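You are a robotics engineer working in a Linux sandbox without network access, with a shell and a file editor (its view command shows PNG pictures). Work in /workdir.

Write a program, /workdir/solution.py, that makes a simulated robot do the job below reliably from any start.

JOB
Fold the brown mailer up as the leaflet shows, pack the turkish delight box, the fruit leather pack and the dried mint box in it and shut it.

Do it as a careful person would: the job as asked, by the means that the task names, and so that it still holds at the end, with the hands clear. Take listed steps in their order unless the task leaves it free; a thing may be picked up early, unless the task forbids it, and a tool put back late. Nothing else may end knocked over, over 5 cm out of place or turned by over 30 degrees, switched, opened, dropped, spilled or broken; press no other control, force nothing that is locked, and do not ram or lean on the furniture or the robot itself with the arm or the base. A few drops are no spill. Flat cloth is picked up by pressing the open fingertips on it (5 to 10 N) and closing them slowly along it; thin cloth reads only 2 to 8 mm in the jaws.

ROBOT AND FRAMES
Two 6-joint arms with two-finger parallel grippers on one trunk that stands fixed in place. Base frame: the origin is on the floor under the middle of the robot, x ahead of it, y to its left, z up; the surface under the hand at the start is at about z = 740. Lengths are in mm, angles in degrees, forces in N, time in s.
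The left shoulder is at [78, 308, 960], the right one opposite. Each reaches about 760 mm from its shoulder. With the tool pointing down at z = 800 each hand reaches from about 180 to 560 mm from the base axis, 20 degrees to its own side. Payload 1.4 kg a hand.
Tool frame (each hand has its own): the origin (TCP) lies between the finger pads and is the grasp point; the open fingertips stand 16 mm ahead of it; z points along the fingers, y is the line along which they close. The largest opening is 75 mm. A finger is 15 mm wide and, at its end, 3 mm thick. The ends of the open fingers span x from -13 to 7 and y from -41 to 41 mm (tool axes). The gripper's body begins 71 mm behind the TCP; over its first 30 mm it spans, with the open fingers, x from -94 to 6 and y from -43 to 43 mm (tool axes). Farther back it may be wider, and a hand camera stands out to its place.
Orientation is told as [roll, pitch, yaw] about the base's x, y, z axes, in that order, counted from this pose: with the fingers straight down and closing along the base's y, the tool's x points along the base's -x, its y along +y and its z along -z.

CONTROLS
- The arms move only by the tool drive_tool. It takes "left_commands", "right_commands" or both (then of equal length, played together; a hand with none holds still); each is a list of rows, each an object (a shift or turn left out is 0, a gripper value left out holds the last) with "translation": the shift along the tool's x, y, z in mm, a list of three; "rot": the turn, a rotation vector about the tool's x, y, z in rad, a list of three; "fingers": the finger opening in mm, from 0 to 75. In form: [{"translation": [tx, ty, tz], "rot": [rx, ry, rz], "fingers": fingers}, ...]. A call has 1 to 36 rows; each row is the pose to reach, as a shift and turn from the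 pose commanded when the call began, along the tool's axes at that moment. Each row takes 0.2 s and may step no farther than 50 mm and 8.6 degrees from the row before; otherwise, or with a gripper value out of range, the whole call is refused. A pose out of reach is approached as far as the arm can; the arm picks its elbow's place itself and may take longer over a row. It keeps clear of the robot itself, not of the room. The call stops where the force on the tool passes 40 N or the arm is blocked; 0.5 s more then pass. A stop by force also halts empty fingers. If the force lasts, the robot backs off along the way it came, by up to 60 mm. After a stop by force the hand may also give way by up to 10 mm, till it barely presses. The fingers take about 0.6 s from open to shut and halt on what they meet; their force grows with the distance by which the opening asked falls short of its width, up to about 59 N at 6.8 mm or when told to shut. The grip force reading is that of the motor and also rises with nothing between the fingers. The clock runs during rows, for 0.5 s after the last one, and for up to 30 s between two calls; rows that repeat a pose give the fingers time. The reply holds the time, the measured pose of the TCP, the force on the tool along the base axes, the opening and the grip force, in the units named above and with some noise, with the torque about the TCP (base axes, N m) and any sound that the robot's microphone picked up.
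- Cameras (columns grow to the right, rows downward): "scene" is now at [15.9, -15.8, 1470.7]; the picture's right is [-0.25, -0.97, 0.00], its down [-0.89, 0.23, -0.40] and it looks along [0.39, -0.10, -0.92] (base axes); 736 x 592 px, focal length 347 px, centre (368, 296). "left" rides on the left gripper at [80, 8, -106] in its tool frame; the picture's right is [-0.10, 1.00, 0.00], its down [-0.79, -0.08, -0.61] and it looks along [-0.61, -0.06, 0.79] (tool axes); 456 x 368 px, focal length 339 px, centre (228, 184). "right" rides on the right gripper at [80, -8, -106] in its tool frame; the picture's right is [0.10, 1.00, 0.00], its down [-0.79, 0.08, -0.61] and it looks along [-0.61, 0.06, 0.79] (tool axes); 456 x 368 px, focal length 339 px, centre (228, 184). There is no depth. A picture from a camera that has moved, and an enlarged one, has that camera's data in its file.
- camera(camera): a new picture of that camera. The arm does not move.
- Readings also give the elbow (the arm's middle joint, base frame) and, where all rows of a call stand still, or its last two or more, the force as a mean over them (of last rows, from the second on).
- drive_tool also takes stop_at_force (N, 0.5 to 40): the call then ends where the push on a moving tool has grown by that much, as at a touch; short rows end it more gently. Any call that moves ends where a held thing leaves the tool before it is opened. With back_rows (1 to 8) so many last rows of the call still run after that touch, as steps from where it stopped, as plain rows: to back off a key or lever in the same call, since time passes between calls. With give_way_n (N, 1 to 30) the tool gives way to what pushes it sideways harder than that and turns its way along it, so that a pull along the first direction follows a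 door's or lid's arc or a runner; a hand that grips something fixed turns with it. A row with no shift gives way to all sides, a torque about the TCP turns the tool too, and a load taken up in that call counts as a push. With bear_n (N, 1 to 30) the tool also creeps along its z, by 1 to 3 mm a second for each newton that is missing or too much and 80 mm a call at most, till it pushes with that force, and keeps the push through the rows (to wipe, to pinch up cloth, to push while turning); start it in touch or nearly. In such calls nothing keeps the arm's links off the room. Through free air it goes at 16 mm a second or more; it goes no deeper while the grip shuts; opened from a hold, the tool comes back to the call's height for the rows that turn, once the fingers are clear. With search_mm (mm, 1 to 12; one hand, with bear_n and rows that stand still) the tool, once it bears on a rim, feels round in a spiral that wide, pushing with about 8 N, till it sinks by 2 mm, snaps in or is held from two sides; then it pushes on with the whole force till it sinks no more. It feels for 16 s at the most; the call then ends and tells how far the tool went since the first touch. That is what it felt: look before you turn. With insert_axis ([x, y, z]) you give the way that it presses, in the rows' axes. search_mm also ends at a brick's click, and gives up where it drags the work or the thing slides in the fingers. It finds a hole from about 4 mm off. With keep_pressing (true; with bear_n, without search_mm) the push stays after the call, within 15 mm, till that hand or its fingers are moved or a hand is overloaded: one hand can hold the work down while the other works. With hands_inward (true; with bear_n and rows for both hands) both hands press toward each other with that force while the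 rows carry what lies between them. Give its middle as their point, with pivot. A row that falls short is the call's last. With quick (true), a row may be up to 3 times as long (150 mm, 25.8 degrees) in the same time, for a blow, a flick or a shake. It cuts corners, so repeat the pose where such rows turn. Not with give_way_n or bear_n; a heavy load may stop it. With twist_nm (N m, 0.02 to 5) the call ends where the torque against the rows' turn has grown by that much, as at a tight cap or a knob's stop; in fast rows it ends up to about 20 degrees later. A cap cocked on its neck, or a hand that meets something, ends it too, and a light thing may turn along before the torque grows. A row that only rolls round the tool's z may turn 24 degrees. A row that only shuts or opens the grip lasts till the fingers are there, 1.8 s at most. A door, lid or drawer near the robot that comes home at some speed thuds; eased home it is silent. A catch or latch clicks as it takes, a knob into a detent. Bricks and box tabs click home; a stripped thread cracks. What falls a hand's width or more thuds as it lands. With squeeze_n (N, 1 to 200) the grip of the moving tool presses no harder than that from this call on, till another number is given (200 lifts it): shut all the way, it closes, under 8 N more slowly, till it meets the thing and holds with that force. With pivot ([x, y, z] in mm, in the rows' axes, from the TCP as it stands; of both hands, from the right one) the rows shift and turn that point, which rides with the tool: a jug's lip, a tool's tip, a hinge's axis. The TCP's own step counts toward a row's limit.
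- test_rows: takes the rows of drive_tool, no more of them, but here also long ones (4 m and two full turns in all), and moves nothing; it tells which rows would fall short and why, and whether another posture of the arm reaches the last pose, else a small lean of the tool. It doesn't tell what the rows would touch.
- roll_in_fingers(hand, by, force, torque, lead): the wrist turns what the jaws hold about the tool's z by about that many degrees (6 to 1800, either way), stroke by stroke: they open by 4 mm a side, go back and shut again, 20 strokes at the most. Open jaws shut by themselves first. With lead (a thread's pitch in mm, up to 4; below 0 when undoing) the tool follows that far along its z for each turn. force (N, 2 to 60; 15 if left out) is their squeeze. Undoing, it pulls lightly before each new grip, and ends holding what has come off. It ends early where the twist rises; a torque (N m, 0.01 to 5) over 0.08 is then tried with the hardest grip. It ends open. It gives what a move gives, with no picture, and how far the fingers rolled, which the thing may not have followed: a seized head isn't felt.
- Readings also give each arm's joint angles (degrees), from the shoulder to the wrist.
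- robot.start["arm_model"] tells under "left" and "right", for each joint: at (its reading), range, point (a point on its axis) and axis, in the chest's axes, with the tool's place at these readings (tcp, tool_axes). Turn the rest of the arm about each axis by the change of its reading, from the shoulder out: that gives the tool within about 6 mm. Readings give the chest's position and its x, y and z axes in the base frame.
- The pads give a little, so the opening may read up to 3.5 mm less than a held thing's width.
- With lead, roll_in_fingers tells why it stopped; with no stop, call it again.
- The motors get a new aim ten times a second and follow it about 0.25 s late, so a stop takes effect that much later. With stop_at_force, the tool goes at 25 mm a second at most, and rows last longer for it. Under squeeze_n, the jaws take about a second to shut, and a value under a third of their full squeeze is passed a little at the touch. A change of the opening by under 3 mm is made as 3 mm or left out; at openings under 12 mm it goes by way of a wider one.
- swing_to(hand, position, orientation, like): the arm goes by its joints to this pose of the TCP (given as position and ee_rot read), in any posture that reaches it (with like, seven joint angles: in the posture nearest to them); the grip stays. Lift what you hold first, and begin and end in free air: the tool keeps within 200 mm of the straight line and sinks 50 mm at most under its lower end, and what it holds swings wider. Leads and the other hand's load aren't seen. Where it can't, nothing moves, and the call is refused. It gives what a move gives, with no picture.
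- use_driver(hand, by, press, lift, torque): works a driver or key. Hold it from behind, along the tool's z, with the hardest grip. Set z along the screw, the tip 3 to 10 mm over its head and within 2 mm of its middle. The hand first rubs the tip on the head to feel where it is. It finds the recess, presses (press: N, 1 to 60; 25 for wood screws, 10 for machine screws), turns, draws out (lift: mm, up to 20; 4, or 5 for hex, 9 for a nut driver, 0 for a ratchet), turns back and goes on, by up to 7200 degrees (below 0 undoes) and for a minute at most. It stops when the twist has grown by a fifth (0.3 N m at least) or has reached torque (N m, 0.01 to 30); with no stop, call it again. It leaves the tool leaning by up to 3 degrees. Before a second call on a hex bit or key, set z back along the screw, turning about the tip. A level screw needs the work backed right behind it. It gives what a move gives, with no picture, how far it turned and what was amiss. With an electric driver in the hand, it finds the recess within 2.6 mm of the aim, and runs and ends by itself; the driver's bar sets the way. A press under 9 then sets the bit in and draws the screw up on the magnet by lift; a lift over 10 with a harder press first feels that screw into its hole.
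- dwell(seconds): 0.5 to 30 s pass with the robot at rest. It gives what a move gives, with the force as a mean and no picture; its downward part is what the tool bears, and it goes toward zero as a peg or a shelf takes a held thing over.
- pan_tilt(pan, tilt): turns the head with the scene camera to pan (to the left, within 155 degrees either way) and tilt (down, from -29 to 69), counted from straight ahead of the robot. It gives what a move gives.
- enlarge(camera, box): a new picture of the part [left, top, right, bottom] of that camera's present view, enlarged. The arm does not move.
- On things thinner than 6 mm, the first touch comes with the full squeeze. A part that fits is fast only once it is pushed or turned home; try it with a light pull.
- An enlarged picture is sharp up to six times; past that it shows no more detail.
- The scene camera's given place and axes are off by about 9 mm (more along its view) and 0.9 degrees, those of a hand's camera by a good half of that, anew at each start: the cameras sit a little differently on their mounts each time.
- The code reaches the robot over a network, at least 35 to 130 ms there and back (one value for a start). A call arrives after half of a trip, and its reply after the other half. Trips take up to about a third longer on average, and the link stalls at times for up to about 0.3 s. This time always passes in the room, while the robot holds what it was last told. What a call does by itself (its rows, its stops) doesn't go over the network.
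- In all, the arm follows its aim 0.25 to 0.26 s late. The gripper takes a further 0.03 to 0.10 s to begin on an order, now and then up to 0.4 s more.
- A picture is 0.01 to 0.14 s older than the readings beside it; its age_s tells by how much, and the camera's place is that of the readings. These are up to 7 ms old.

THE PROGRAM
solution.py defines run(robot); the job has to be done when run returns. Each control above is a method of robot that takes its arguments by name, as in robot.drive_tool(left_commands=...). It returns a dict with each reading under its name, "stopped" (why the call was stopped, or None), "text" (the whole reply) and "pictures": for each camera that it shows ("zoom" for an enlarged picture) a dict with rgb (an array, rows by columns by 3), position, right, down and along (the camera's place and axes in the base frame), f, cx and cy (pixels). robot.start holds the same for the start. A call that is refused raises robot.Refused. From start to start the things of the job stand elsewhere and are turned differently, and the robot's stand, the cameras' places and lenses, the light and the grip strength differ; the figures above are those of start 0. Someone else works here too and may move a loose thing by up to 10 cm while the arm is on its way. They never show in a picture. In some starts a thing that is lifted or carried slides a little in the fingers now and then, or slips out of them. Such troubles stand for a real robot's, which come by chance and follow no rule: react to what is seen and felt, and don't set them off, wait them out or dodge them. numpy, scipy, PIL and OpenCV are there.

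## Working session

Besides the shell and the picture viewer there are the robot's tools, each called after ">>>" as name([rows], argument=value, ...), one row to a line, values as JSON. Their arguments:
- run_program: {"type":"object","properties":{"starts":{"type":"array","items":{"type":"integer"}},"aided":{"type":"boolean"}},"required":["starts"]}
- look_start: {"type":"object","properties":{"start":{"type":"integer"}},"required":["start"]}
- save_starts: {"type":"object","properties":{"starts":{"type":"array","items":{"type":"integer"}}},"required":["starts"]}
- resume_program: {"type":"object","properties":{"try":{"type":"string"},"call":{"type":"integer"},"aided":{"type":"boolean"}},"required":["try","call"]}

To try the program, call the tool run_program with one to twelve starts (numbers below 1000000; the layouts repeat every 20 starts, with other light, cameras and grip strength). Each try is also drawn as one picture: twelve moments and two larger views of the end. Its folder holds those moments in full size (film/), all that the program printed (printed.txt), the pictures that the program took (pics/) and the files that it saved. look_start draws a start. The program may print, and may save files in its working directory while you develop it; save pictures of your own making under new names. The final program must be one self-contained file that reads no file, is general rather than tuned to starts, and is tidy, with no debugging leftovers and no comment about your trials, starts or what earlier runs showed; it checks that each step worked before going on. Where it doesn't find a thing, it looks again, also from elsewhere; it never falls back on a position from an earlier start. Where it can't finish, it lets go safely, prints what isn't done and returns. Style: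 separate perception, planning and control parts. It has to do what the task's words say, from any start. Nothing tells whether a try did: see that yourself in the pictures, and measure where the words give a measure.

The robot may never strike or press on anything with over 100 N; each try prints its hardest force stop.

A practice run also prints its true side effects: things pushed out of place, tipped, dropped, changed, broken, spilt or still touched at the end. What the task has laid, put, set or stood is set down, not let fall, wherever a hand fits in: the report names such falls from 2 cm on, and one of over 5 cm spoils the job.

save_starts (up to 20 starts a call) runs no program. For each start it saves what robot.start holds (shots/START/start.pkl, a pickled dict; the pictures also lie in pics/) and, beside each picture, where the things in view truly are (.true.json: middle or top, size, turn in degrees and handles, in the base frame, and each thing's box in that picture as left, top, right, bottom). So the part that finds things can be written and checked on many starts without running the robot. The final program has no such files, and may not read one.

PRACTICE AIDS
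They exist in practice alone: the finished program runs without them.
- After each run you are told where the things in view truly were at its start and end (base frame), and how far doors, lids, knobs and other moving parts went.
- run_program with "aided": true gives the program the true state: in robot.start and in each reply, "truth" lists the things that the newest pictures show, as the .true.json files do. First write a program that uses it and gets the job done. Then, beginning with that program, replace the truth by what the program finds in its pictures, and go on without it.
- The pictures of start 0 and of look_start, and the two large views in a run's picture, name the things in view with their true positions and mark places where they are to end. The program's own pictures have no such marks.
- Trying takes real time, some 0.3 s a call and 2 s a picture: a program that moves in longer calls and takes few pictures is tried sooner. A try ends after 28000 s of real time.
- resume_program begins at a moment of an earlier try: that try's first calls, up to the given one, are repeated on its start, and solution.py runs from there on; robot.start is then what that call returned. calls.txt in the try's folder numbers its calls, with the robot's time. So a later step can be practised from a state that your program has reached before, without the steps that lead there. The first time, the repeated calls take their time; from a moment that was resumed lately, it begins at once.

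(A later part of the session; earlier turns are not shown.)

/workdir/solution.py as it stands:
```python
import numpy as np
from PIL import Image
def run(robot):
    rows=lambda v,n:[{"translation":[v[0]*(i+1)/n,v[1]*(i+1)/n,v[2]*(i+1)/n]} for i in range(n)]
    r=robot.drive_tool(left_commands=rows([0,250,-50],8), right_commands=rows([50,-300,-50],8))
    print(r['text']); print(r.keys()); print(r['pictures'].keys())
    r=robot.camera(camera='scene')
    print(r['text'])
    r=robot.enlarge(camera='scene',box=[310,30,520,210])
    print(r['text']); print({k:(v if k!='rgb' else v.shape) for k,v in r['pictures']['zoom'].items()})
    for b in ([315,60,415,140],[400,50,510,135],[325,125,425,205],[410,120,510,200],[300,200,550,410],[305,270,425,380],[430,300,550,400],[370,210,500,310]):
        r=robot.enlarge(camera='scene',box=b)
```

View /workdir/runs/002_start2/pics/003_zoom.png

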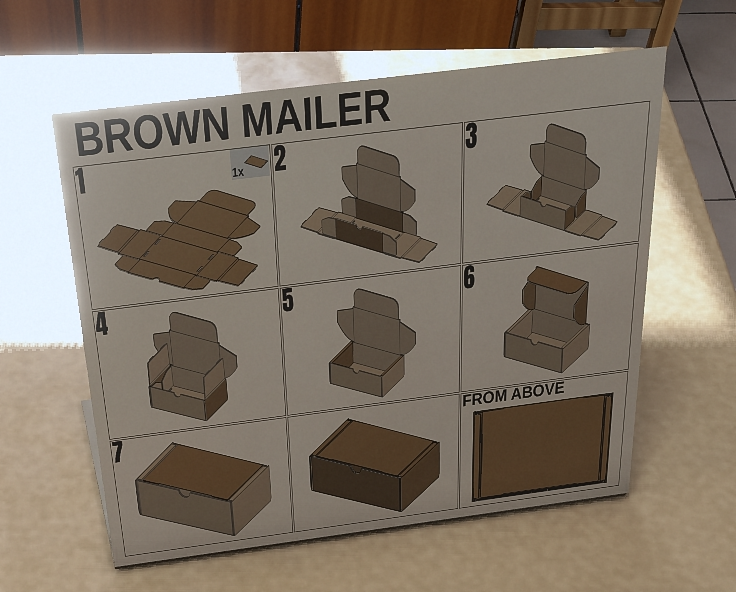

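View /workdir/runs/002_start2/pics/008_zoom.png

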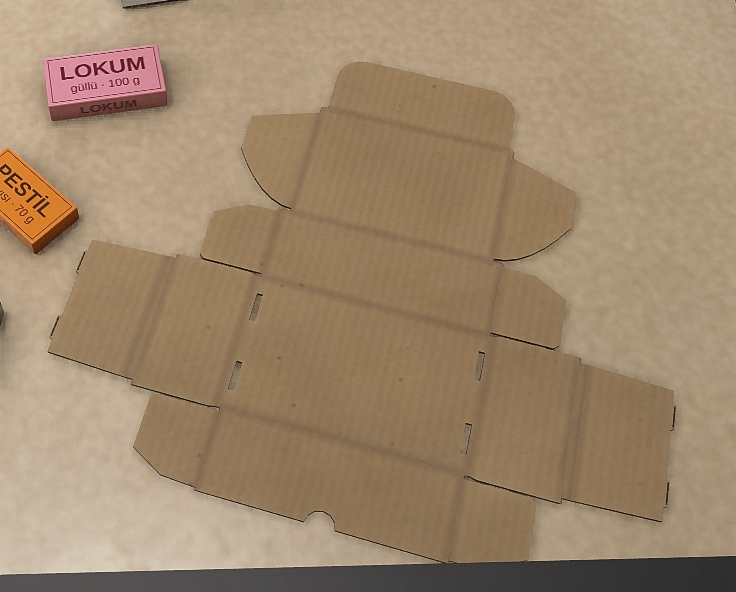

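View /workdir/runs/002_start2/film.png

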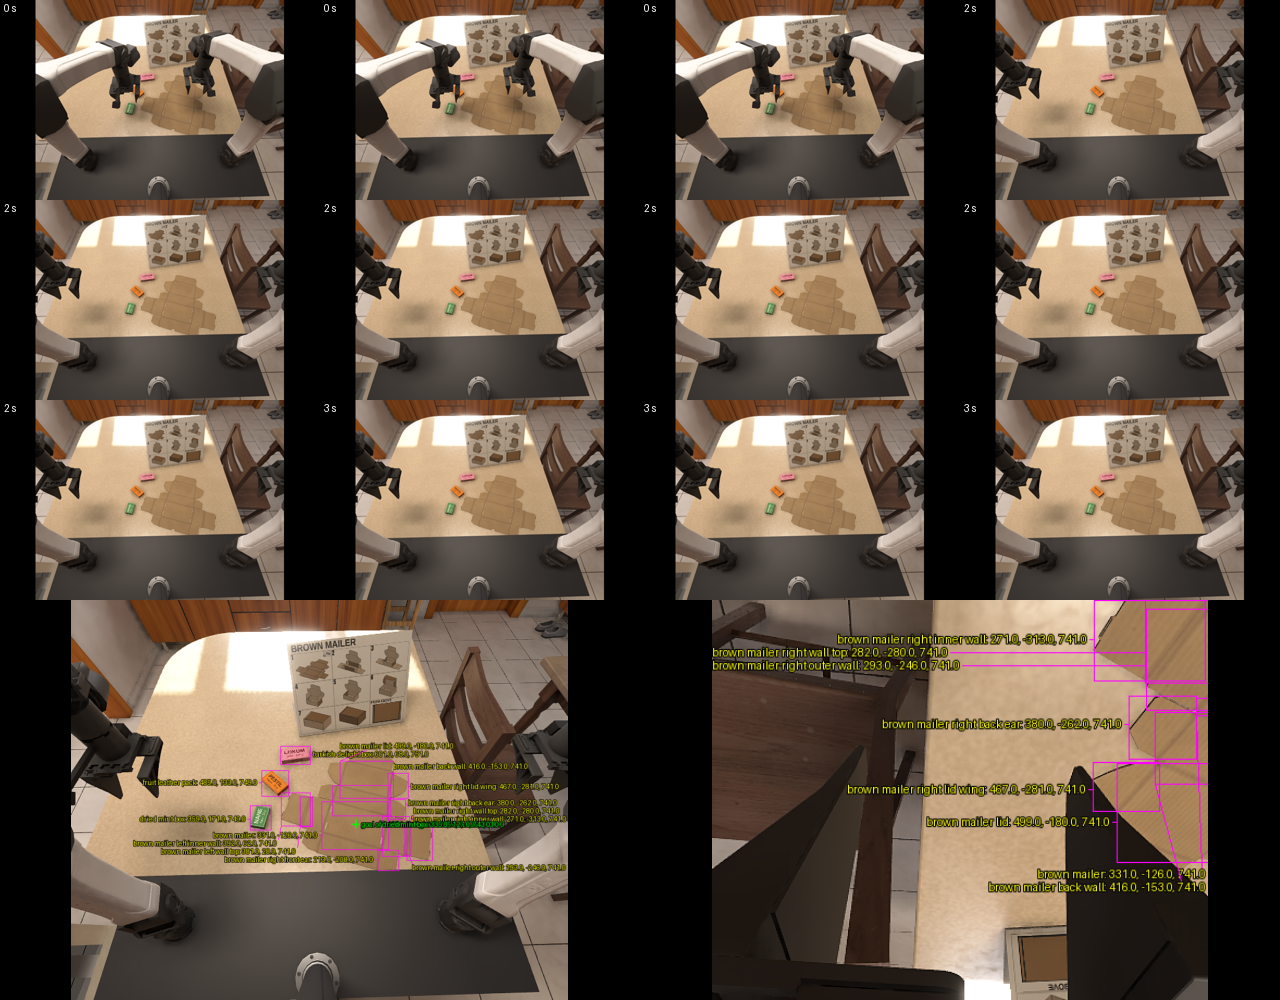

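```bash
cd /workdir; python3 -c "
from PIL import Image
W=Image.new('RGB',(736*2,592*2))
for i in range(4):
    im=Image.open(f'runs/002_start2/pics/00{4+i}_zoom.png')
    W.paste(im,((i%2)*736,(i//2)*592))
W.save(f'tmp/a.png')
W=Image.new('RGB',(736*2,592*2))
for i in range(3):
    im=Image.open(f'runs/002_start2/pics/{9+i:03d}_zoom.png')
    W.paste(im,((i%2)*736,(i//2)*592))
W.save(f'tmp/b.png')
"
```

```text
(no output)
```

View /workdir/tmp/a.png

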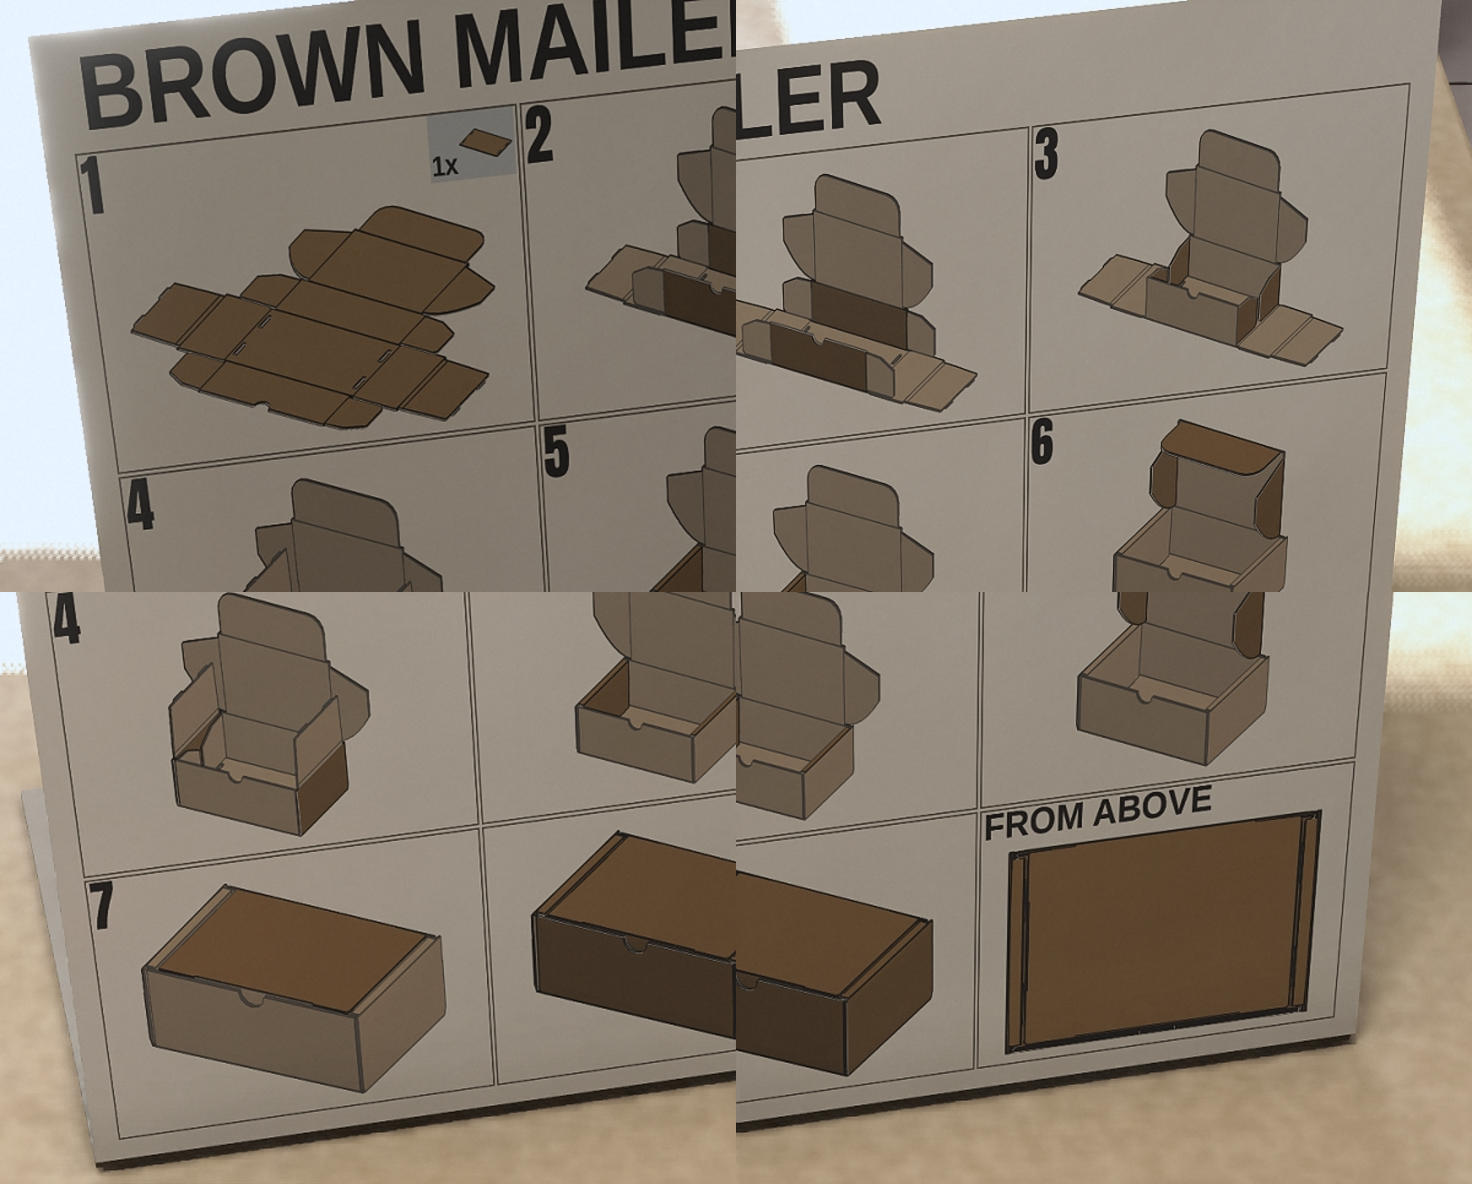

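View /workdir/tmp/b.png

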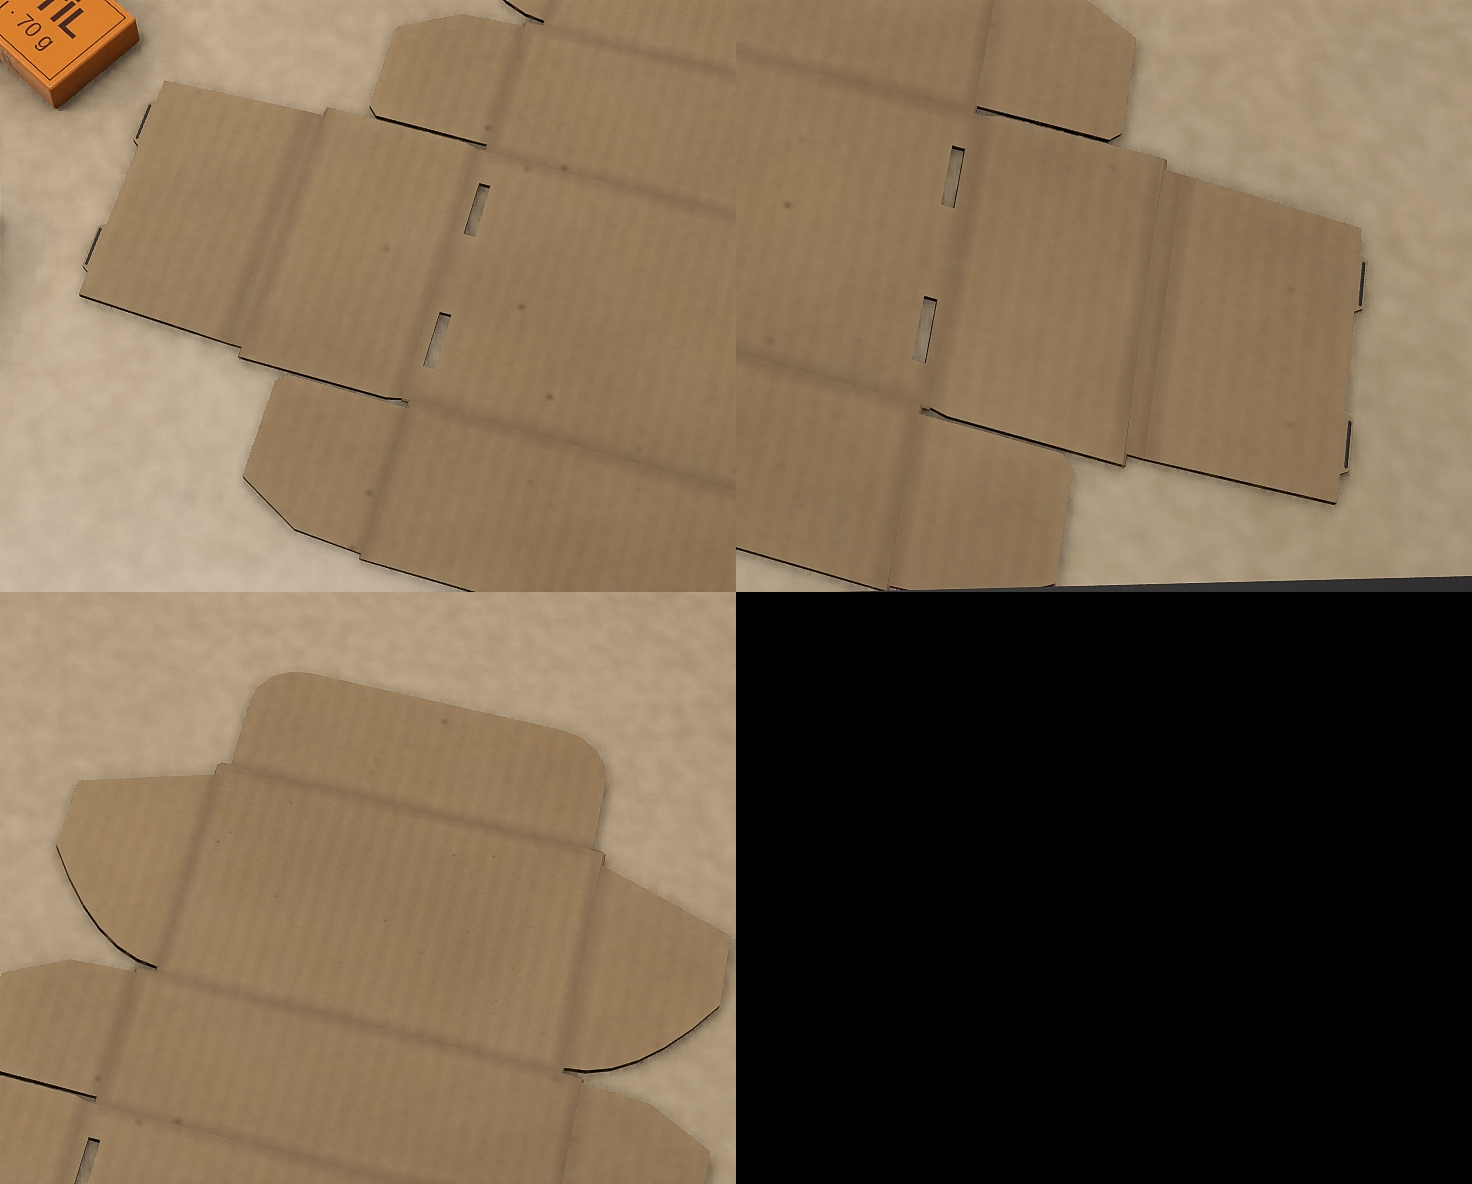

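```bash
cd /workdir; cat > tmp/geo.py <<'EOF'
import json,glob,numpy as np,collections
acc=collections.defaultdict(lambda: collections.defaultdict(list))
for s in range(20):
    T={}
    for c in ('scene','left','right'):
        for x in json.load(open(f'shots/{s}/pics/000_{c}.true.json'))['things']: T[x['name']]=x
    m=T['brown mailer']; a=np.radians(m['yaw'])
    # u: to the right, v: to the back
    u=np.array([np.cos(a),np.sin(a),0]); v=np.array([-np.sin(a),np.cos(a),0]); R=np.array([u,v,[0,0,1]])
    c=np.array(m['centre']); c[2]=740
    for n,x in T.items():
        if 'pivot' in x:
            acc[n]['c'].append(R@(np.array(x['centre'])-c)); acc[n]['p'].append(R@(np.array(x['pivot'])-c)); acc[n]['a'].append(R@np.array(x['axis']))
            acc[n]['so'].append(x['shut_open'])
            for h in x.get('handles',[]): acc[n]['h'].append(R@(np.array(h)-c))
for n,d in acc.items():
    print(n,len(d['c']),{k:np.round(np.mean(v,0),1).tolist() for k,v in d.items()})
EOF
python3 tmp/geo.py
```

```text
brown mailer front wall 20 {'c': [-0.1, -88.6, 1.0], 'p': [0.1, -56.5, 1.0], 'a': [-1.0, 0.0, 0.0], 'so': [90.0, 0.0]}
brown mailer back wall 20 {'c': [0.0, 89.2, 1.0], 'p': [-0.0, 56.5, 1.0], 'a': [1.0, -0.0, 0.0], 'so': [90.0, 0.0]}
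brown mailer right outer wall 20 {'c': [126.0, -0.1, 1.0], 'p': [93.4, 0.0, 1.0], 'a': [-0.0, -1.0, 0.0], 'so': [90.0, 0.0]}
brown mailer left outer wall 18 {'c': [-126.0, 0.1, 1.0], 'p': [-93.4, 0.1, 1.0], 'a': [-0.0, 1.0, 0.0], 'so': [90.0, 0.0]}
brown mailer right front ear 12 {'c': [115.0, -87.6, 1.0], 'p': [89.9, -89.7, 1.0], 'a': [-0.0, -1.0, 0.0], 'so': [90.0, 0.0], 'h': [134.3, -83.7, 1.0]}
brown mailer left front ear 16 {'c': [-115.0, -87.6, 1.0], 'p': [-89.9, -89.6, 1.0], 'a': [0.0, 1.0, 0.0], 'so': [90.0, 0.0], 'h': [-134.5, -83.8, 1.0]}
brown mailer right back ear 18 {'c': [115.1, 87.7, 1.0], 'p': [90.0, 89.7, 1.0], 'a': [-0.0, -1.0, 0.0], 'so': [90.0, 0.0], 'h': [134.4, 83.8, 1.0]}
brown mailer left back ear 16 {'c': [-114.8, 87.9, 1.0], 'p': [-89.8, 89.8, 1.0], 'a': [0.0, 1.0, 0.0], 'so': [90.0, 0.0], 'h': [-134.2, 84.2, 1.0]}
brown mailer right wall top 14 {'c': [161.9, 0.1, 1.0], 'p': [158.3, 0.0, 1.0], 'a': [-0.0, -1.0, 0.0], 'so': [90.0, 0.0]}
brown mailer left wall top 17 {'c': [-161.9, 0.1, 1.0], 'p': [-158.3, 0.0, 1.0], 'a': [-0.0, 1.0, 0.0], 'so': [90.0, 0.0]}
brown mailer lid 11 {'c': [0.6, 176.5, 1.0], 'p': [0.3, 121.5, 1.0], 'a': [1.0, -0.0, 0.0], 'so': [90.0, 0.0]}
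brown mailer left inner wall 13 {'c': [-197.0, 0.2, 1.0], 'p': [-165.1, 0.3, 1.0], 'a': [0.0, 1.0, 0.0], 'so': [90.0, 0.0], 'h': [-221.3, 0.2, 1.0]}
brown mailer right inner wall 10 {'c': [197.0, 0.1, 1.0], 'p': [165.3, 0.1, 1.0], 'a': [-0.0, -1.0, 0.0], 'so': [90.0, 0.0], 'h': [221.4, 0.3, 1.0]}
brown mailer right lid wing 6 {'c': [106.0, 176.9, 1.0], 'p': [81.9, 174.9, 1.0], 'a': [-0.0, -1.0, 0.0], 'so': [90.0, 0.0], 'h': [130.1, 188.0, 1.0]}
brown mailer left lid wing 8 {'c': [-105.4, 177.2, 1.0], 'p': [-81.5, 175.2, 1.0], 'a': [0.0, 1.0, 0.0], 'so': [90.0, 0.0], 'h': [-129.3, 188.5, 1.0]}
brown mailer tuck flap 1 {'c': [1.7, 260.0, 1.0], 'p': [1.7, 231.8, 1.0], 'a': [1.0, -0.0, 0.0], 'so': [90.0, 0.0], 'h': [2.2, 281.5, 1.0]}
```

```bash
cd /workdir; pip list 2>/dev/null | head -40; which gcc g++ cc clang; mkdir -p dev; cat > dev/lib0.py <<'EOF'
import numpy as np, json, pickle, time
from scipy.spatial.transform import Rotation as Rot, Slerp
np.set_printoptions(precision=1, suppress=True, linewidth=200)
DOWN=np.diag([-1.,1.,-1.])
def rpy(r,p,y): return Rot.from_euler('xyz',[r,p,y],degrees=True).as_matrix()@DOWN
def to_rpy(R): return Rot.from_matrix(R@DOWN).as_euler('xyz',degrees=True)
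def rot(axis,deg):
    a=np.array(axis,float); return Rot.from_rotvec(a/np.linalg.norm(a)*np.radians(deg)).as_matrix()
def V(*a): return np.array(a,float)
class Bot:
    def __init__(s,robot):
        s.r=robot; s.last=robot.start; s.cmd={}; s.grip={}
        for h in ('left','right'):
            s.cmd[h]=s.meas(h); s.grip[h]=None
        s.truth={}
        s.note(robot.start)
    def note(s,r):
        for t in r.get('truth',[]) if isinstance(r.get('truth'),list) else (r.get('truth') or {}).get('things',[]): s.truth[t['name']]=t
    def meas(s,h): return np.array(s.last[h+'_position']), rpy(*s.last[h+'_ee_rot'])
    def force(s,h): return np.array(s.last[h+'_force'])
    def interp(s,h,wps,step):
        p,R=s.cmd[h]; out=[]
        for w in wps:
            p1=p if w[0] is None else np.array(w[0],float); R1=R if len(w)<2 or w[1] is None else w[1]; g=w[2] if len(w)>2 else None
            rv=Rot.from_matrix(R.T@R1).as_rotvec()
            n=max(1,int(np.ceil(max(np.linalg.norm(p1-p)/step,np.degrees(np.linalg.norm(rv))/min(8,step*0.5+1))-1e-6)))
            for i in range(1,n+1): out.append((p+(p1-p)*i/n,R@Rot.from_rotvec(rv*i/n).as_matrix(),g))
            p,R=p1,R1
        return out
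    def move(s,left=None,right=None,step=30,**kw):
        P={h:s.interp(h,w,step) for h,w in (('left',left),('right',right)) if w}
        n=max(len(v) for v in P.values())
        for h in P: P[h]+= [P[h][-1]]*(n-len(P[h]))
        for i in range(0,n,36):
            a={}
            for h in P:
                p0,R0=s.cmd[h]; rows=[]
                for p,R,g in P[h][i:i+36]:
                    row={'translation':(R0.T@(p-p0)).tolist(),'rot':Rot.from_matrix(R0.T@R).as_rotvec().tolist()}
                    if g is not None: row['fingers']=float(g)
                    rows.append(row)
                a[h+'_commands']=rows
            r=s.r.drive_tool(**a,**kw); s.last=r
            if r['stopped'] or 'bear_n' in kw:
                print('STOP',r['stopped'])
                for h in P: s.cmd[h]=s.meas(h)
                if r['stopped']: return r
            else:
                for h in P: s.cmd[h]=P[h][i:i+36][-1][:2]
        return r
    def swing(s,h,p,R):
        s.last=s.r.swing_to(hand=h,position=list(map(float,p)),orientation=to_rpy(R).tolist()); s.cmd[h]=(np.array(p,float),R); return s.last
    def show(s,tag='',hands=('left','right')):
        for h in hands:
            p,R=s.meas(h); pc,Rc=s.cmd[h]
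            print(f"{tag} t={s.last['time_s']} {h} p={p} err={p-pc} rerr={np.degrees(Rot.from_matrix(R@Rc.T).as_rotvec())} F={s.force(h)} w={s.last[h+'_gripper_width']}", [l for l in s.last['text'].split('\n') if 'sound' in l or 'hear' in l])
    def pic(s,cam='scene'):
        r=s.r.camera(camera=cam); s.note(r); s.scene=r['pictures'].get('scene',getattr(s,'scene',None)); return r
    def zoom(s,P,half=100):
        c=getattr(s,'scene',None) or s.r.start['pictures']['scene']
        d=np.array(P)-c['position']; z=d@c['along']; x=c['cx']+c['f']*(d@c['right'])/z; y=c['cy']+c['f']*(d@c['down'])/z
        x=np.clip(x,half,736-half); y=np.clip(y,half*.8,592-half*.8)
        r=s.r.enlarge(camera='scene',box=[int(x-half),int(y-half*.8),int(x+half),int(y+half*.8)]); s.note(r); return r
EOF
cat > dev/e1.py <<'EOF'
def run(robot):
    b=Bot(robot)
    print(type(robot.start.get('truth')))
    b.move(left=[(V(300,420,1000),rpy(0,0,0))],right=[(V(330,-100,1100),rpy(0,0,0))]); b.show()
    # finger pointing to the left, seen from above
    for R in (rpy(75,0,0), rpy(75,0,0)@rot([0,0,1],90), rpy(75,0,0)@rot([0,0,1],-90)):
        for g in (75,0):
            b.move(right=[(V(300,50,1050),R,g),(None,None,g),(None,None,g),(None,None,g)]); b.show(hands=['right']); print(b.last['right_joint angles'])
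            r=b.zoom(V(300,-20,1080),110)
    print(r.keys()); print(r['truth'])
EOF
cat dev/lib0.py dev/e1.py > solution.py
```

```text
which: no gcc in (/usr/local/sbin:/usr/local/bin:/usr/sbin:/usr/bin:/sbin:/bin)
which: no g++ in (/usr/local/sbin:/usr/local/bin:/usr/sbin:/usr/bin:/sbin:/bin)
which: no cc in (/usr/local/sbin:/usr/local/bin:/usr/sbin:/usr/bin:/sbin:/bin)
which: no clang in (/usr/local/sbin:/usr/local/bin:/usr/sbin:/usr/bin:/sbin:/bin)
```

>>> run_program(starts=[7], aided=true)

```text
start 7: the program ran to its end; ended at 19 s after 13 calls; force stops 0; side effects: none; picture: runs/003_start7/film.png
truly, at the start (base frame, mm): brown mailer middle [322.0, -32.0, 741.0], turned -76.0 degrees; turkish delight box middle [512.0, 265.0, 751.0], turned 23.0 degrees; brown mailer inside top [326.0, -31.0, 743.0], turned -76.0 degrees; fruit leather pack middle [563.0, 176.0, 749.0], turned 8.0 degrees; dried mint box middle [366.0, 329.0, 749.0], turned 113.0 degrees; brown mailer right outer wall middle [352.0, -155.0, 741.0], turned to -0.0 degrees (shut 90.0, open 0.0); brown mailer front wall middle [236.0, -53.0, 741.0], turned to 0.0 degrees (shut 90.0, open 0.0); brown mailer back wall middle [409.0, -11.0, 741.0], turned to -0.0 degrees (shut 90.0, open 0.0); brown mailer right front ear middle [265.0, -165.0, 741.0], turned to -0.0 degrees (shut 90.0, open 0.0); brown mailer right back ear middle [435.0, -123.0, 741.0], turned to 0.0 degrees (shut 90.0, open 0.0); brown mailer right wall top middle [361.0, -189.0, 741.0], turned to 0.0 degrees (shut 90.0, open 0.0); brown mailer right inner wall middle [369.0, -224.0, 741.0], turned to 0.0 degrees (shut 90.0, open 0.0); brown mailer left outer wall middle [293.0, 90.0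, 741.0], turned to -0.0 degrees (shut 90.0, open 0.0); brown mailer left inner wall middle [276.0, 159.0, 741.0], turned to 0.0 degrees (shut 90.0, open 0.0); brown mailer left front ear middle [210.0, 59.0, 741.0], turned to -0.0 degrees (shut 90.0, open 0.0); brown mailer left back ear middle [380.0, 100.0, 741.0], turned to 0.0 degrees (shut 90.0, open 0.0)
truly, at the end (base frame, mm): brown mailer middle [322.0, -32.0, 741.0], turned -76.0 degrees; turkish delight box middle [512.0, 265.0, 751.0], turned 23.0 degrees; fruit leather pack middle [563.0, 176.0, 749.0], turned 8.0 degrees; dried mint box middle [366.0, 329.0, 749.0], turned 113.0 degrees; brown mailer left outer wall middle [293.0, 90.0, 741.0], turned to -0.0 degrees (shut 90.0, open 0.0); brown mailer left wall top middle [284.0, 125.0, 741.0], turned to 0.0 degrees (shut 90.0, open 0.0); brown mailer left front ear middle [210.0, 59.0, 741.0], turned to -0.0 degrees (shut 90.0, open 0.0); brown mailer left back ear middle [380.0, 100.0, 741.0], turned to 0.0 degrees (shut 90.0, open 0.0); brown mailer left inner wall middle [276.0, 159.0, 741.0], turned to 0.0 degrees (shut 90.0, open 0.0); brown mailer front wall middle [236.0, -53.0, 741.0], turned to 0.0 degrees (shut 90.0, open 0.0); brown mailer back wall middle [409.0, -11.0, 741.0], turned to -0.0 degrees (shut 90.0, open 0.0); brown mailer left lid wing middle [469.0, 113.0, 741.0], turned to 0.0 degrees (shut 90.0, open 0.0); brown mailer lid middle [494.0, 10.0, 741.0], turned to -0.0 degrees (shut 90.0, open 0.0); brown mailer right outer wall middle [352.0, -155.0, 741.0], turned to -0.0 degrees (shut 90.0, open 0.0); brown mailer right front ear middle [265.0, -165.0, 741.0], turned to -0.0 degrees (shut 90.0, open 0.0); brown mailer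 right lid wing middle [519.0, -93.0, 741.0], turned to 0.0 degrees (shut 90.0, open 0.0)
truly, parts that move: brown mailer right outer wall turns from 90 (shut) to 0 (open) degrees: -0 at the start, -0 to -0 on the way, -0 at the end; brown mailer front wall turns from 90 (shut) to 0 (open) degrees: 0 at the start, 0 to 0 on the way, 0 at the end; brown mailer back wall turns from 90 (shut) to 0 (open) degrees: -0 at the start, -0 to -0 on the way, -0 at the end; brown mailer right front ear turns from 90 (shut) to 0 (open) degrees: -0 at the start, -0 to -0 on the way, -0 at the end; brown mailer right back ear turns from 90 (shut) to 0 (open) degrees: 0 at the start, 0 to 0 on the way, 0 at the end; brown mailer right wall top turns from 90 (shut) to 0 (open) degrees: 0 at the start, 0 to 0 on the way, 0 at the end; brown mailer right inner wall turns from 90 (shut) to 0 (open) degrees: 0 at the start, 0 to 0 on the way, 0 at the end; brown mailer left outer wall turns from 90 (shut) to 0 (open) degrees: -0 at the start, -0 to -0 on the way, -0 at the end
 [563.0, 176.0, 749.0], 'size': [85.0, 48.0, 18.0], 'yaw': 8.0, 'tilt': 0, 'foot_top_z': [740.0, 758.0]}, {'name': 'dried mint box', 'centre': [366.0, 329.0, 749.0], 'size': [70.0, 45.0, 18.0], 'yaw': 113.0, 'tilt': 0, 'foot_top_z': [740.0, 758.0]}, {'name': 'brown mailer left outer wall', 'centre': [293.0, 90.0, 741.0], 'moves': 'turns', 'axis': [0.97, 0.24, 0.0], 'pivot': [300.0, 58.0, 741.0], 'now': -0.0, 'shut_open': [90.0, 0.0]}, {'name': 'brown mailer left wall top', 'centre': [284.0, 125.0, 741.0], 'moves': 'turns', 'axis': [0.97, 0.24, 0.0], 'pivot': [285.0, 122.0, 741.0], 'now': 0.0, 'shut_open': [90.0, 0.0]}, {'name': 'brown mailer left front ear', 'centre': [210.0, 59.0, 741.0], 'handles': [[209.0, 79.0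, 741.0]], 'moves': 'turns', 'axis': [0.97, 0.24, 0.0], 'pivot': [214.0, 34.0, 741.0], 'now': -0.0, 'shut_open': [90.0, 0.0]}, {'name': 'brown mailer left back ear', 'centre': [380.0, 100.0, 741.0], 'handles': [[372.0, 118.0, 741.0]], 'moves': 'turns', 'axis': [0.97, 0.24, 0.0], 'pivot': [388.0, 76.0, 741.0], 'now': 0.0, 'shut_open': [90.0, 0.0]}, {'name': 'brown mailer left inner wall', 'centre': [276.0, 159.0, 741.0], 'handles': [[270.0, 183.0, 741.0]], 'moves': 'turns', 'axis': [0.97, 0.24, 0.0], 'pivot': [283.0, 128.0, 741.0], 'now': 0.0, 'shut_open': [90.0, 0.0]}, {'name': 'brown mailer front wall', 'centre': [236.0, -53.0, 741.0], 'moves': 'turns', 'axis': [-0.24, 0.97, 0.0], 'pivot': [268.0, -46.0, 741.0], 'now': 0.0, 'shut_open': [90.0, 0.0]}, {'name': 'brown mailer back wall', 'centre': [409.0, -11.0, 741.0], 'moves': 'turns', 'axis': [0.24, -0.97, 0.0], 'pivot': [377.0, -19.0, 741.0], 'now': -0.0, 'shut_open': [90.0, 0.0]}, {'name': 'brown mailer left lid wing', 'centre': [469.0, 113.0, 741.0], 'handles': [[474.0, 139.0, 741.0]], 'moves': 'turns', 'axis': [0.97, 0.24, 0.0], 'pivot': [473.0, 89.0, 741.0], 'now': 0.0, 'shut_open': [90.0, 0.0]}, {'name': 'brown mailer lid', 'centre': [494.0, 10.0, 741.0], 'moves': 'turns', 'axis': [0.24, -0.97, 0.0], 'pivot': [441.0, -3.0, 741.0], 'now': -0.0, 'shut_open': [90.0, 0.0]}, {'name': 'brown mailer right outer wall', 'centre': [352.0, -155.0, 741.0], 'moves': 'turns', 'axis': [-0.97, -0.24, 0.0], 'pivot': [345.0, -123.0, 741.0], 'now': -0.0, 'shut_open': [90.0, 0.0]}, {'name': 'brown mailer right front ear', 'centre': [265.0, -165.0, 741.0], 'handles': [[273.0, -183.0, 741.0]], 'moves': 'turns', 'axis': [-0.97, -0.24, 0.0], 'pivot': [257.0, -141.0, 741.0], 'now': -0.0, 'shut_open': [90.0, 0.0]}]
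```

```bash
cd /workdir; cut -c1-220 runs/003_start7/printed.txt | head -20; cat > dev/mont.py <<'EOF'
import sys,glob
from PIL import Image, ImageDraw
# usage: mont.py out cols scale files...
out,cols,sc=sys.argv[1],int(sys.argv[2]),float(sys.argv[3]); fs=sys.argv[4:]
w,h=int(736*sc),int(592*sc)
W=Image.new('RGB',(w*cols,h*((len(fs)+cols-1)//cols)))
for i,f in enumerate(fs):
    im=Image.open(f).convert('RGB').resize((w,h),Image.LANCZOS); ImageDraw.Draw(im).text((3,3),f.split('/')[-1],fill=(255,255,0))
    W.paste(im,((i%cols)*w,(i//cols)*h))
W.save(out)
EOF
python3 dev/mont.py tmp/a.png 3 0.7 runs/003_start7/pics/*zoom.png
```

```text
<class 'list'>
 t=1.2 left p=[304.9 365.1 990.5] err=[  4.9 -54.9  -9.5] rerr=[0.2 0.  0. ] F=[-0.9  0.2 -1.5] w=75.1 []
 t=1.2 right p=[ 326.9  -83.3 1007.6] err=[ -3.1  16.7 -92.4] rerr=[-0.4  0.1  0.2] F=[ 0.1 -0.5 -1. ] w=75.1 []
 t=4.4 right p=[298.5  67.4 961.7] err=[ -1.5  17.4 -88.3] rerr=[-0.1 -0.5 -0.4] F=[-0.1  0.4  0.1] w=75.1 []
[36.3, 17.7, 0.0, 130.2, -33.7, 39.4, 70.3]
 t=6.5 right p=[298.   67.2 961.3] err=[ -2.   17.2 -88.7] rerr=[-0.1 -0.5 -0.2] F=[-0.9 -0.5  0.3] w=0.0 []
[36.3, 17.8, 0.0, 130.2, -33.6, 39.2, 70.2]
 t=8.6 right p=[298.9  67.  962.4] err=[ -1.1  17.  -87.6] rerr=[ -0.1 -40.9  11.2] F=[ 0.1 -0.4  0.1] w=74.5 []
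[36.4, 20.9, 0.0, 135.6, -41.7, 38.8, 117.8]
 t=10.6 right p=[298.8  66.6 960.4] err=[ -1.2  16.6 -89.6] rerr=[ -0.4 -40.4  11.3] F=[1.2 0.2 0.3] w=0.0 []
[36.3, 21.1, 0.0, 135.6, -41.3, 38.8, 117.8]
 t=16.5 right p=[299.1  66.2 958.2] err=[ -0.9  16.2 -91.8] rerr=[ -0.5 -40.1  11.4] F=[ 0.8 -0.1  0.4] w=75.1 []
[45.5, 4.0, 0.0, 139.5, -31.8, 47.1, -56.7]
 t=18.4 right p=[298.5  65.6 958.8] err=[ -1.5  15.6 -91.2] rerr=[ -0.5 -40.2  11.5] F=[0.5 0.2 0.5] w=0.0 []
[45.5, 3.7, 0.0, 139.7, -31.8, 47.1, -56.7]
dict_keys(['stopped', 'text', '3.35 times; it has an f, cx and cy of its own', 'truth', 'pictures'])
[{'name': 'brown mailer', 'centre': [322.0, -32.0, 741.0], 'size': [186.0, 113.0, 3.0], 'yaw': -76.0, 'tilt': 0, 'foot_top_z': [740.0, 743.0]}, {'name': 'turkish delight box', 'centre': [512.0, 265.0, 751.0], 'size': [10
```

View /workdir/tmp/a.png

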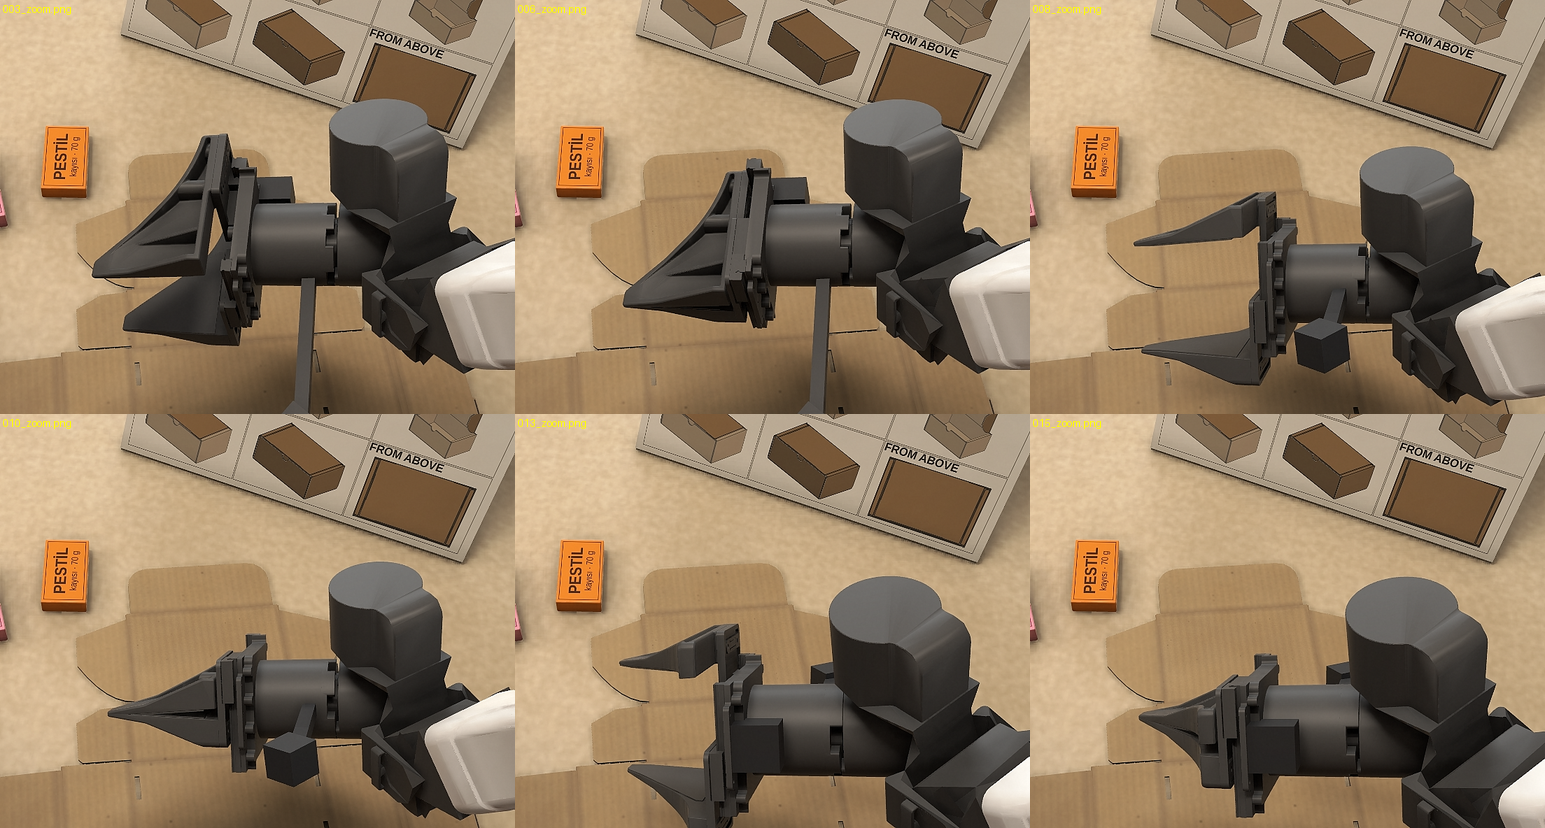

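```bash
cd /workdir; cat > dev/kin.py <<'EOF'
# analytic IK
L1,L2,L3=264.0,252.2,74.0
WR=np.array([-44.1,0,-166.3])
def ik(h,p,R,flip=False):
    """joint angles (deg) as the readings count them, or None"""
    sg=1 if h=='right' else -1
    base=np.array([60.,-300.*sg,960.])
    W=p+R@WR-base
    a=np.arctan2(W[1],W[0]); e=np.array([np.cos(a),np.sin(a),0]); n=np.array([-np.sin(a),np.cos(a),0])
    z=R[:,2]; d=z-(z@n)*n; d/=np.linalg.norm(d)
    if flip: d=-d
    r,hh=(W-L3*d)@e-20,(W-L3*d)[2]
    D=np.hypot(r,hh)
    if D>L1+L2-1e-6: return None
    b=np.arccos((L1**2+D*D-L2**2)/(2*L1*D)); g=np.arccos((L1**2+L2**2-D*D)/(2*L1*L2))
    el=np.arctan2(hh,r)+b
    q2=90-np.degrees(el); q3=180-np.degrees(g)+OFF3
    pitch=np.degrees(np.arctan2(d@e,-d[2]))   # 0 down, + outward
    q4=180-pitch-q2-q3
    s5=np.degrees(np.arctan2(z@n,z@d)); q5=90-sg*s5
    a5=np.cross(d,n)  # +-e when down
    a5=a5 if True else -a5
    y0=np.cross(z,-a5)
    q6=np.degrees(np.arctan2(R[:,0]@y0,R[:,0]@(-a5)))
    return np.array([sg*np.degrees(a),q2,q3,q4,q5,sg*q6])
OFF3=13.76
LIM=np.array([[-148,173],[-88,118],[2,175],[-88,88],[2,178],[-118,118]],float)
def margin(h,p,R):
    q=ik(h,p,R)
    if q is None: return -99
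    return min((q-LIM[:,0]).min(),(LIM[:,1]-q).min(),q[2]-OFF3-8)
EOF
cat > tmp/t.py <<'EOF'
exec(open('dev/lib0.py').read()); exec(open('dev/kin.py').read())
for s in (0,3,5,7):
    d=pickle.load(open(f'shots/{s}/start.pkl','rb'))
    for h in ('left','right'):
        print(ik(h,np.array(d[h+'_position']),rpy(*d[h+'_ee_rot'])), d[h+'_joint angles'])
print(ik('right',V(298.5,67.4,961.7),rpy(75,0,0)),[36.3, 17.7, 0.0, 130.2, -33.7, 39.4, 70.3])
EOF
python3 tmp/t.py
```

```text
[-24.1  25.6  79.9  74.1  90.5 -24. ] [-24.2, 25.5, 0.0, 80.0, 74.1, 90.6, -24.0]
[ 11.3   7.1 103.5  69.1  89.6  11.4] [11.4, 7.1, 0.0, 103.5, 69.2, 89.7, 11.4]
[13.6 10.2 85.4 84.1 89.7 13.5] [13.6, 10.1, 0.0, 85.5, 84.1, 89.7, 13.5]
[33.4 19.8 82.7 77.4 89.8 33.2] [33.5, 19.9, 0.0, 82.6, 77.5, 89.8, 33.3]
[19.5 18.5 89.5 72.  90.2 19.5] [19.5, 18.4, 0.0, 89.7, 72.0, 90.2, 19.4]
[27.8 10.3 92.2 77.6 89.7 27.8] [27.9, 10.3, 0.0, 92.2, 77.6, 89.7, 27.8]
[ 3.5  6.3 98.3 75.3 89.9  3.4] [3.5, 6.3, 0.0, 98.3, 75.3, 89.9, 3.5]
[36.4 25.2 80.2 74.5 90.2 36.2] [36.5, 25.3, 0.0, 80.1, 74.6, 90.2, 36.2]
[ 36.2  18.1 129.9 -33.5  38.8  70.5] [36.3, 17.7, 0.0, 130.2, -33.7, 39.4, 70.3]
```

```bash
cd /workdir; cat >> dev/lib0.py <<'EOF'
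class Frame:
    def __init__(s,t):
        a=np.radians(t['yaw']); s.R=np.array([[np.cos(a),-np.sin(a),0],[np.sin(a),np.cos(a),0],[0,0,1]]); s.o=V(t['centre'][0],t['centre'][1],740)
    def P(s,u,v,z): return s.o+s.R@V(u,v,z)
    def inv(s,p): return s.R.T@(np.array(p)-s.o)
    def tool(s,z,x):
        z=s.R@V(*z); z/=np.linalg.norm(z); x=s.R@V(*x); x=x-(x@z)*z; x/=np.linalg.norm(x); return np.column_stack([x,np.cross(z,x),z])
TIP=V(0,0,16)
def at(p,R,g=None,off=TIP): return (p-R@off,R,g)
def angles(b,r):
    T=r['truth']; m=[t for t in T if t['name']=='brown mailer']
    print('   ANG',{''.join(w[0] for w in t['name'].split()[2:])+('' if 'lid'!=t['name'].split()[-1] else 'id'):t['now'] for t in T if 'now' in t and abs(t['now'])>0.5}, m and (m[0]['centre'],m[0]['yaw'],m[0]['tilt']))
EOF
cat > dev/e2.py <<'EOF'
def run(robot):
    b=Bot(robot); M=Frame(b.truth['brown mailer'])
    look=lambda P=M.P(60,0,40),h=130: angles(b,b.zoom(P,h))
    RL=M.tool((0.45,0,-1),(0,-1,0)); RR=M.tool((0,0,-1),(0,-1,0))
    b.move(left=[at(M.P(-20,0,150),RL,0),at(M.P(-20,0,25),RL,0)],right=[at(M.P(245,0,150),RR,0),at(M.P(245,0,25),RR,0)]); b.show('above')
    for z in (15,10,5,0,-5,-10):
        b.move(left=[at(M.P(-20,0,z),RL)]*3,right=[at(M.P(245,0,z),RR)]*3); b.show(f'z={z}')
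        print('   tips',M.inv(b.meas('left')[0]+b.meas('left')[1]@TIP),M.inv(b.meas('right')[0]+b.meas('right')[1]@TIP))
    print(b.last['text'])
    look()
    b.move(right=[at(M.P(245,0,-3),RR)])
    for u in (238,232,228,224,220):
        b.move(right=[at(M.P(u,0,-3),RR)]*3); b.show(f'u={u}',['right']); print('   tip',M.inv(b.meas('right')[0]+b.meas('right')[1]@TIP))
    look(M.P(200,0,0),60)
    for a in (5,10,20,30,45):
        t=np.radians(a); b.move(right=[at(M.P(93+127*np.cos(t),0,-3+127*np.sin(t)),RR)],step=5); b.show(f'a={a}',['right']); look(M.P(160,0,30),80)
    b.move(right=[at(M.P(260,0,100),RR)]); look(M.P(160,0,30),80)
EOF
cat dev/lib0.py dev/kin.py dev/e2.py > solution.py
```

```text
(no output)
```

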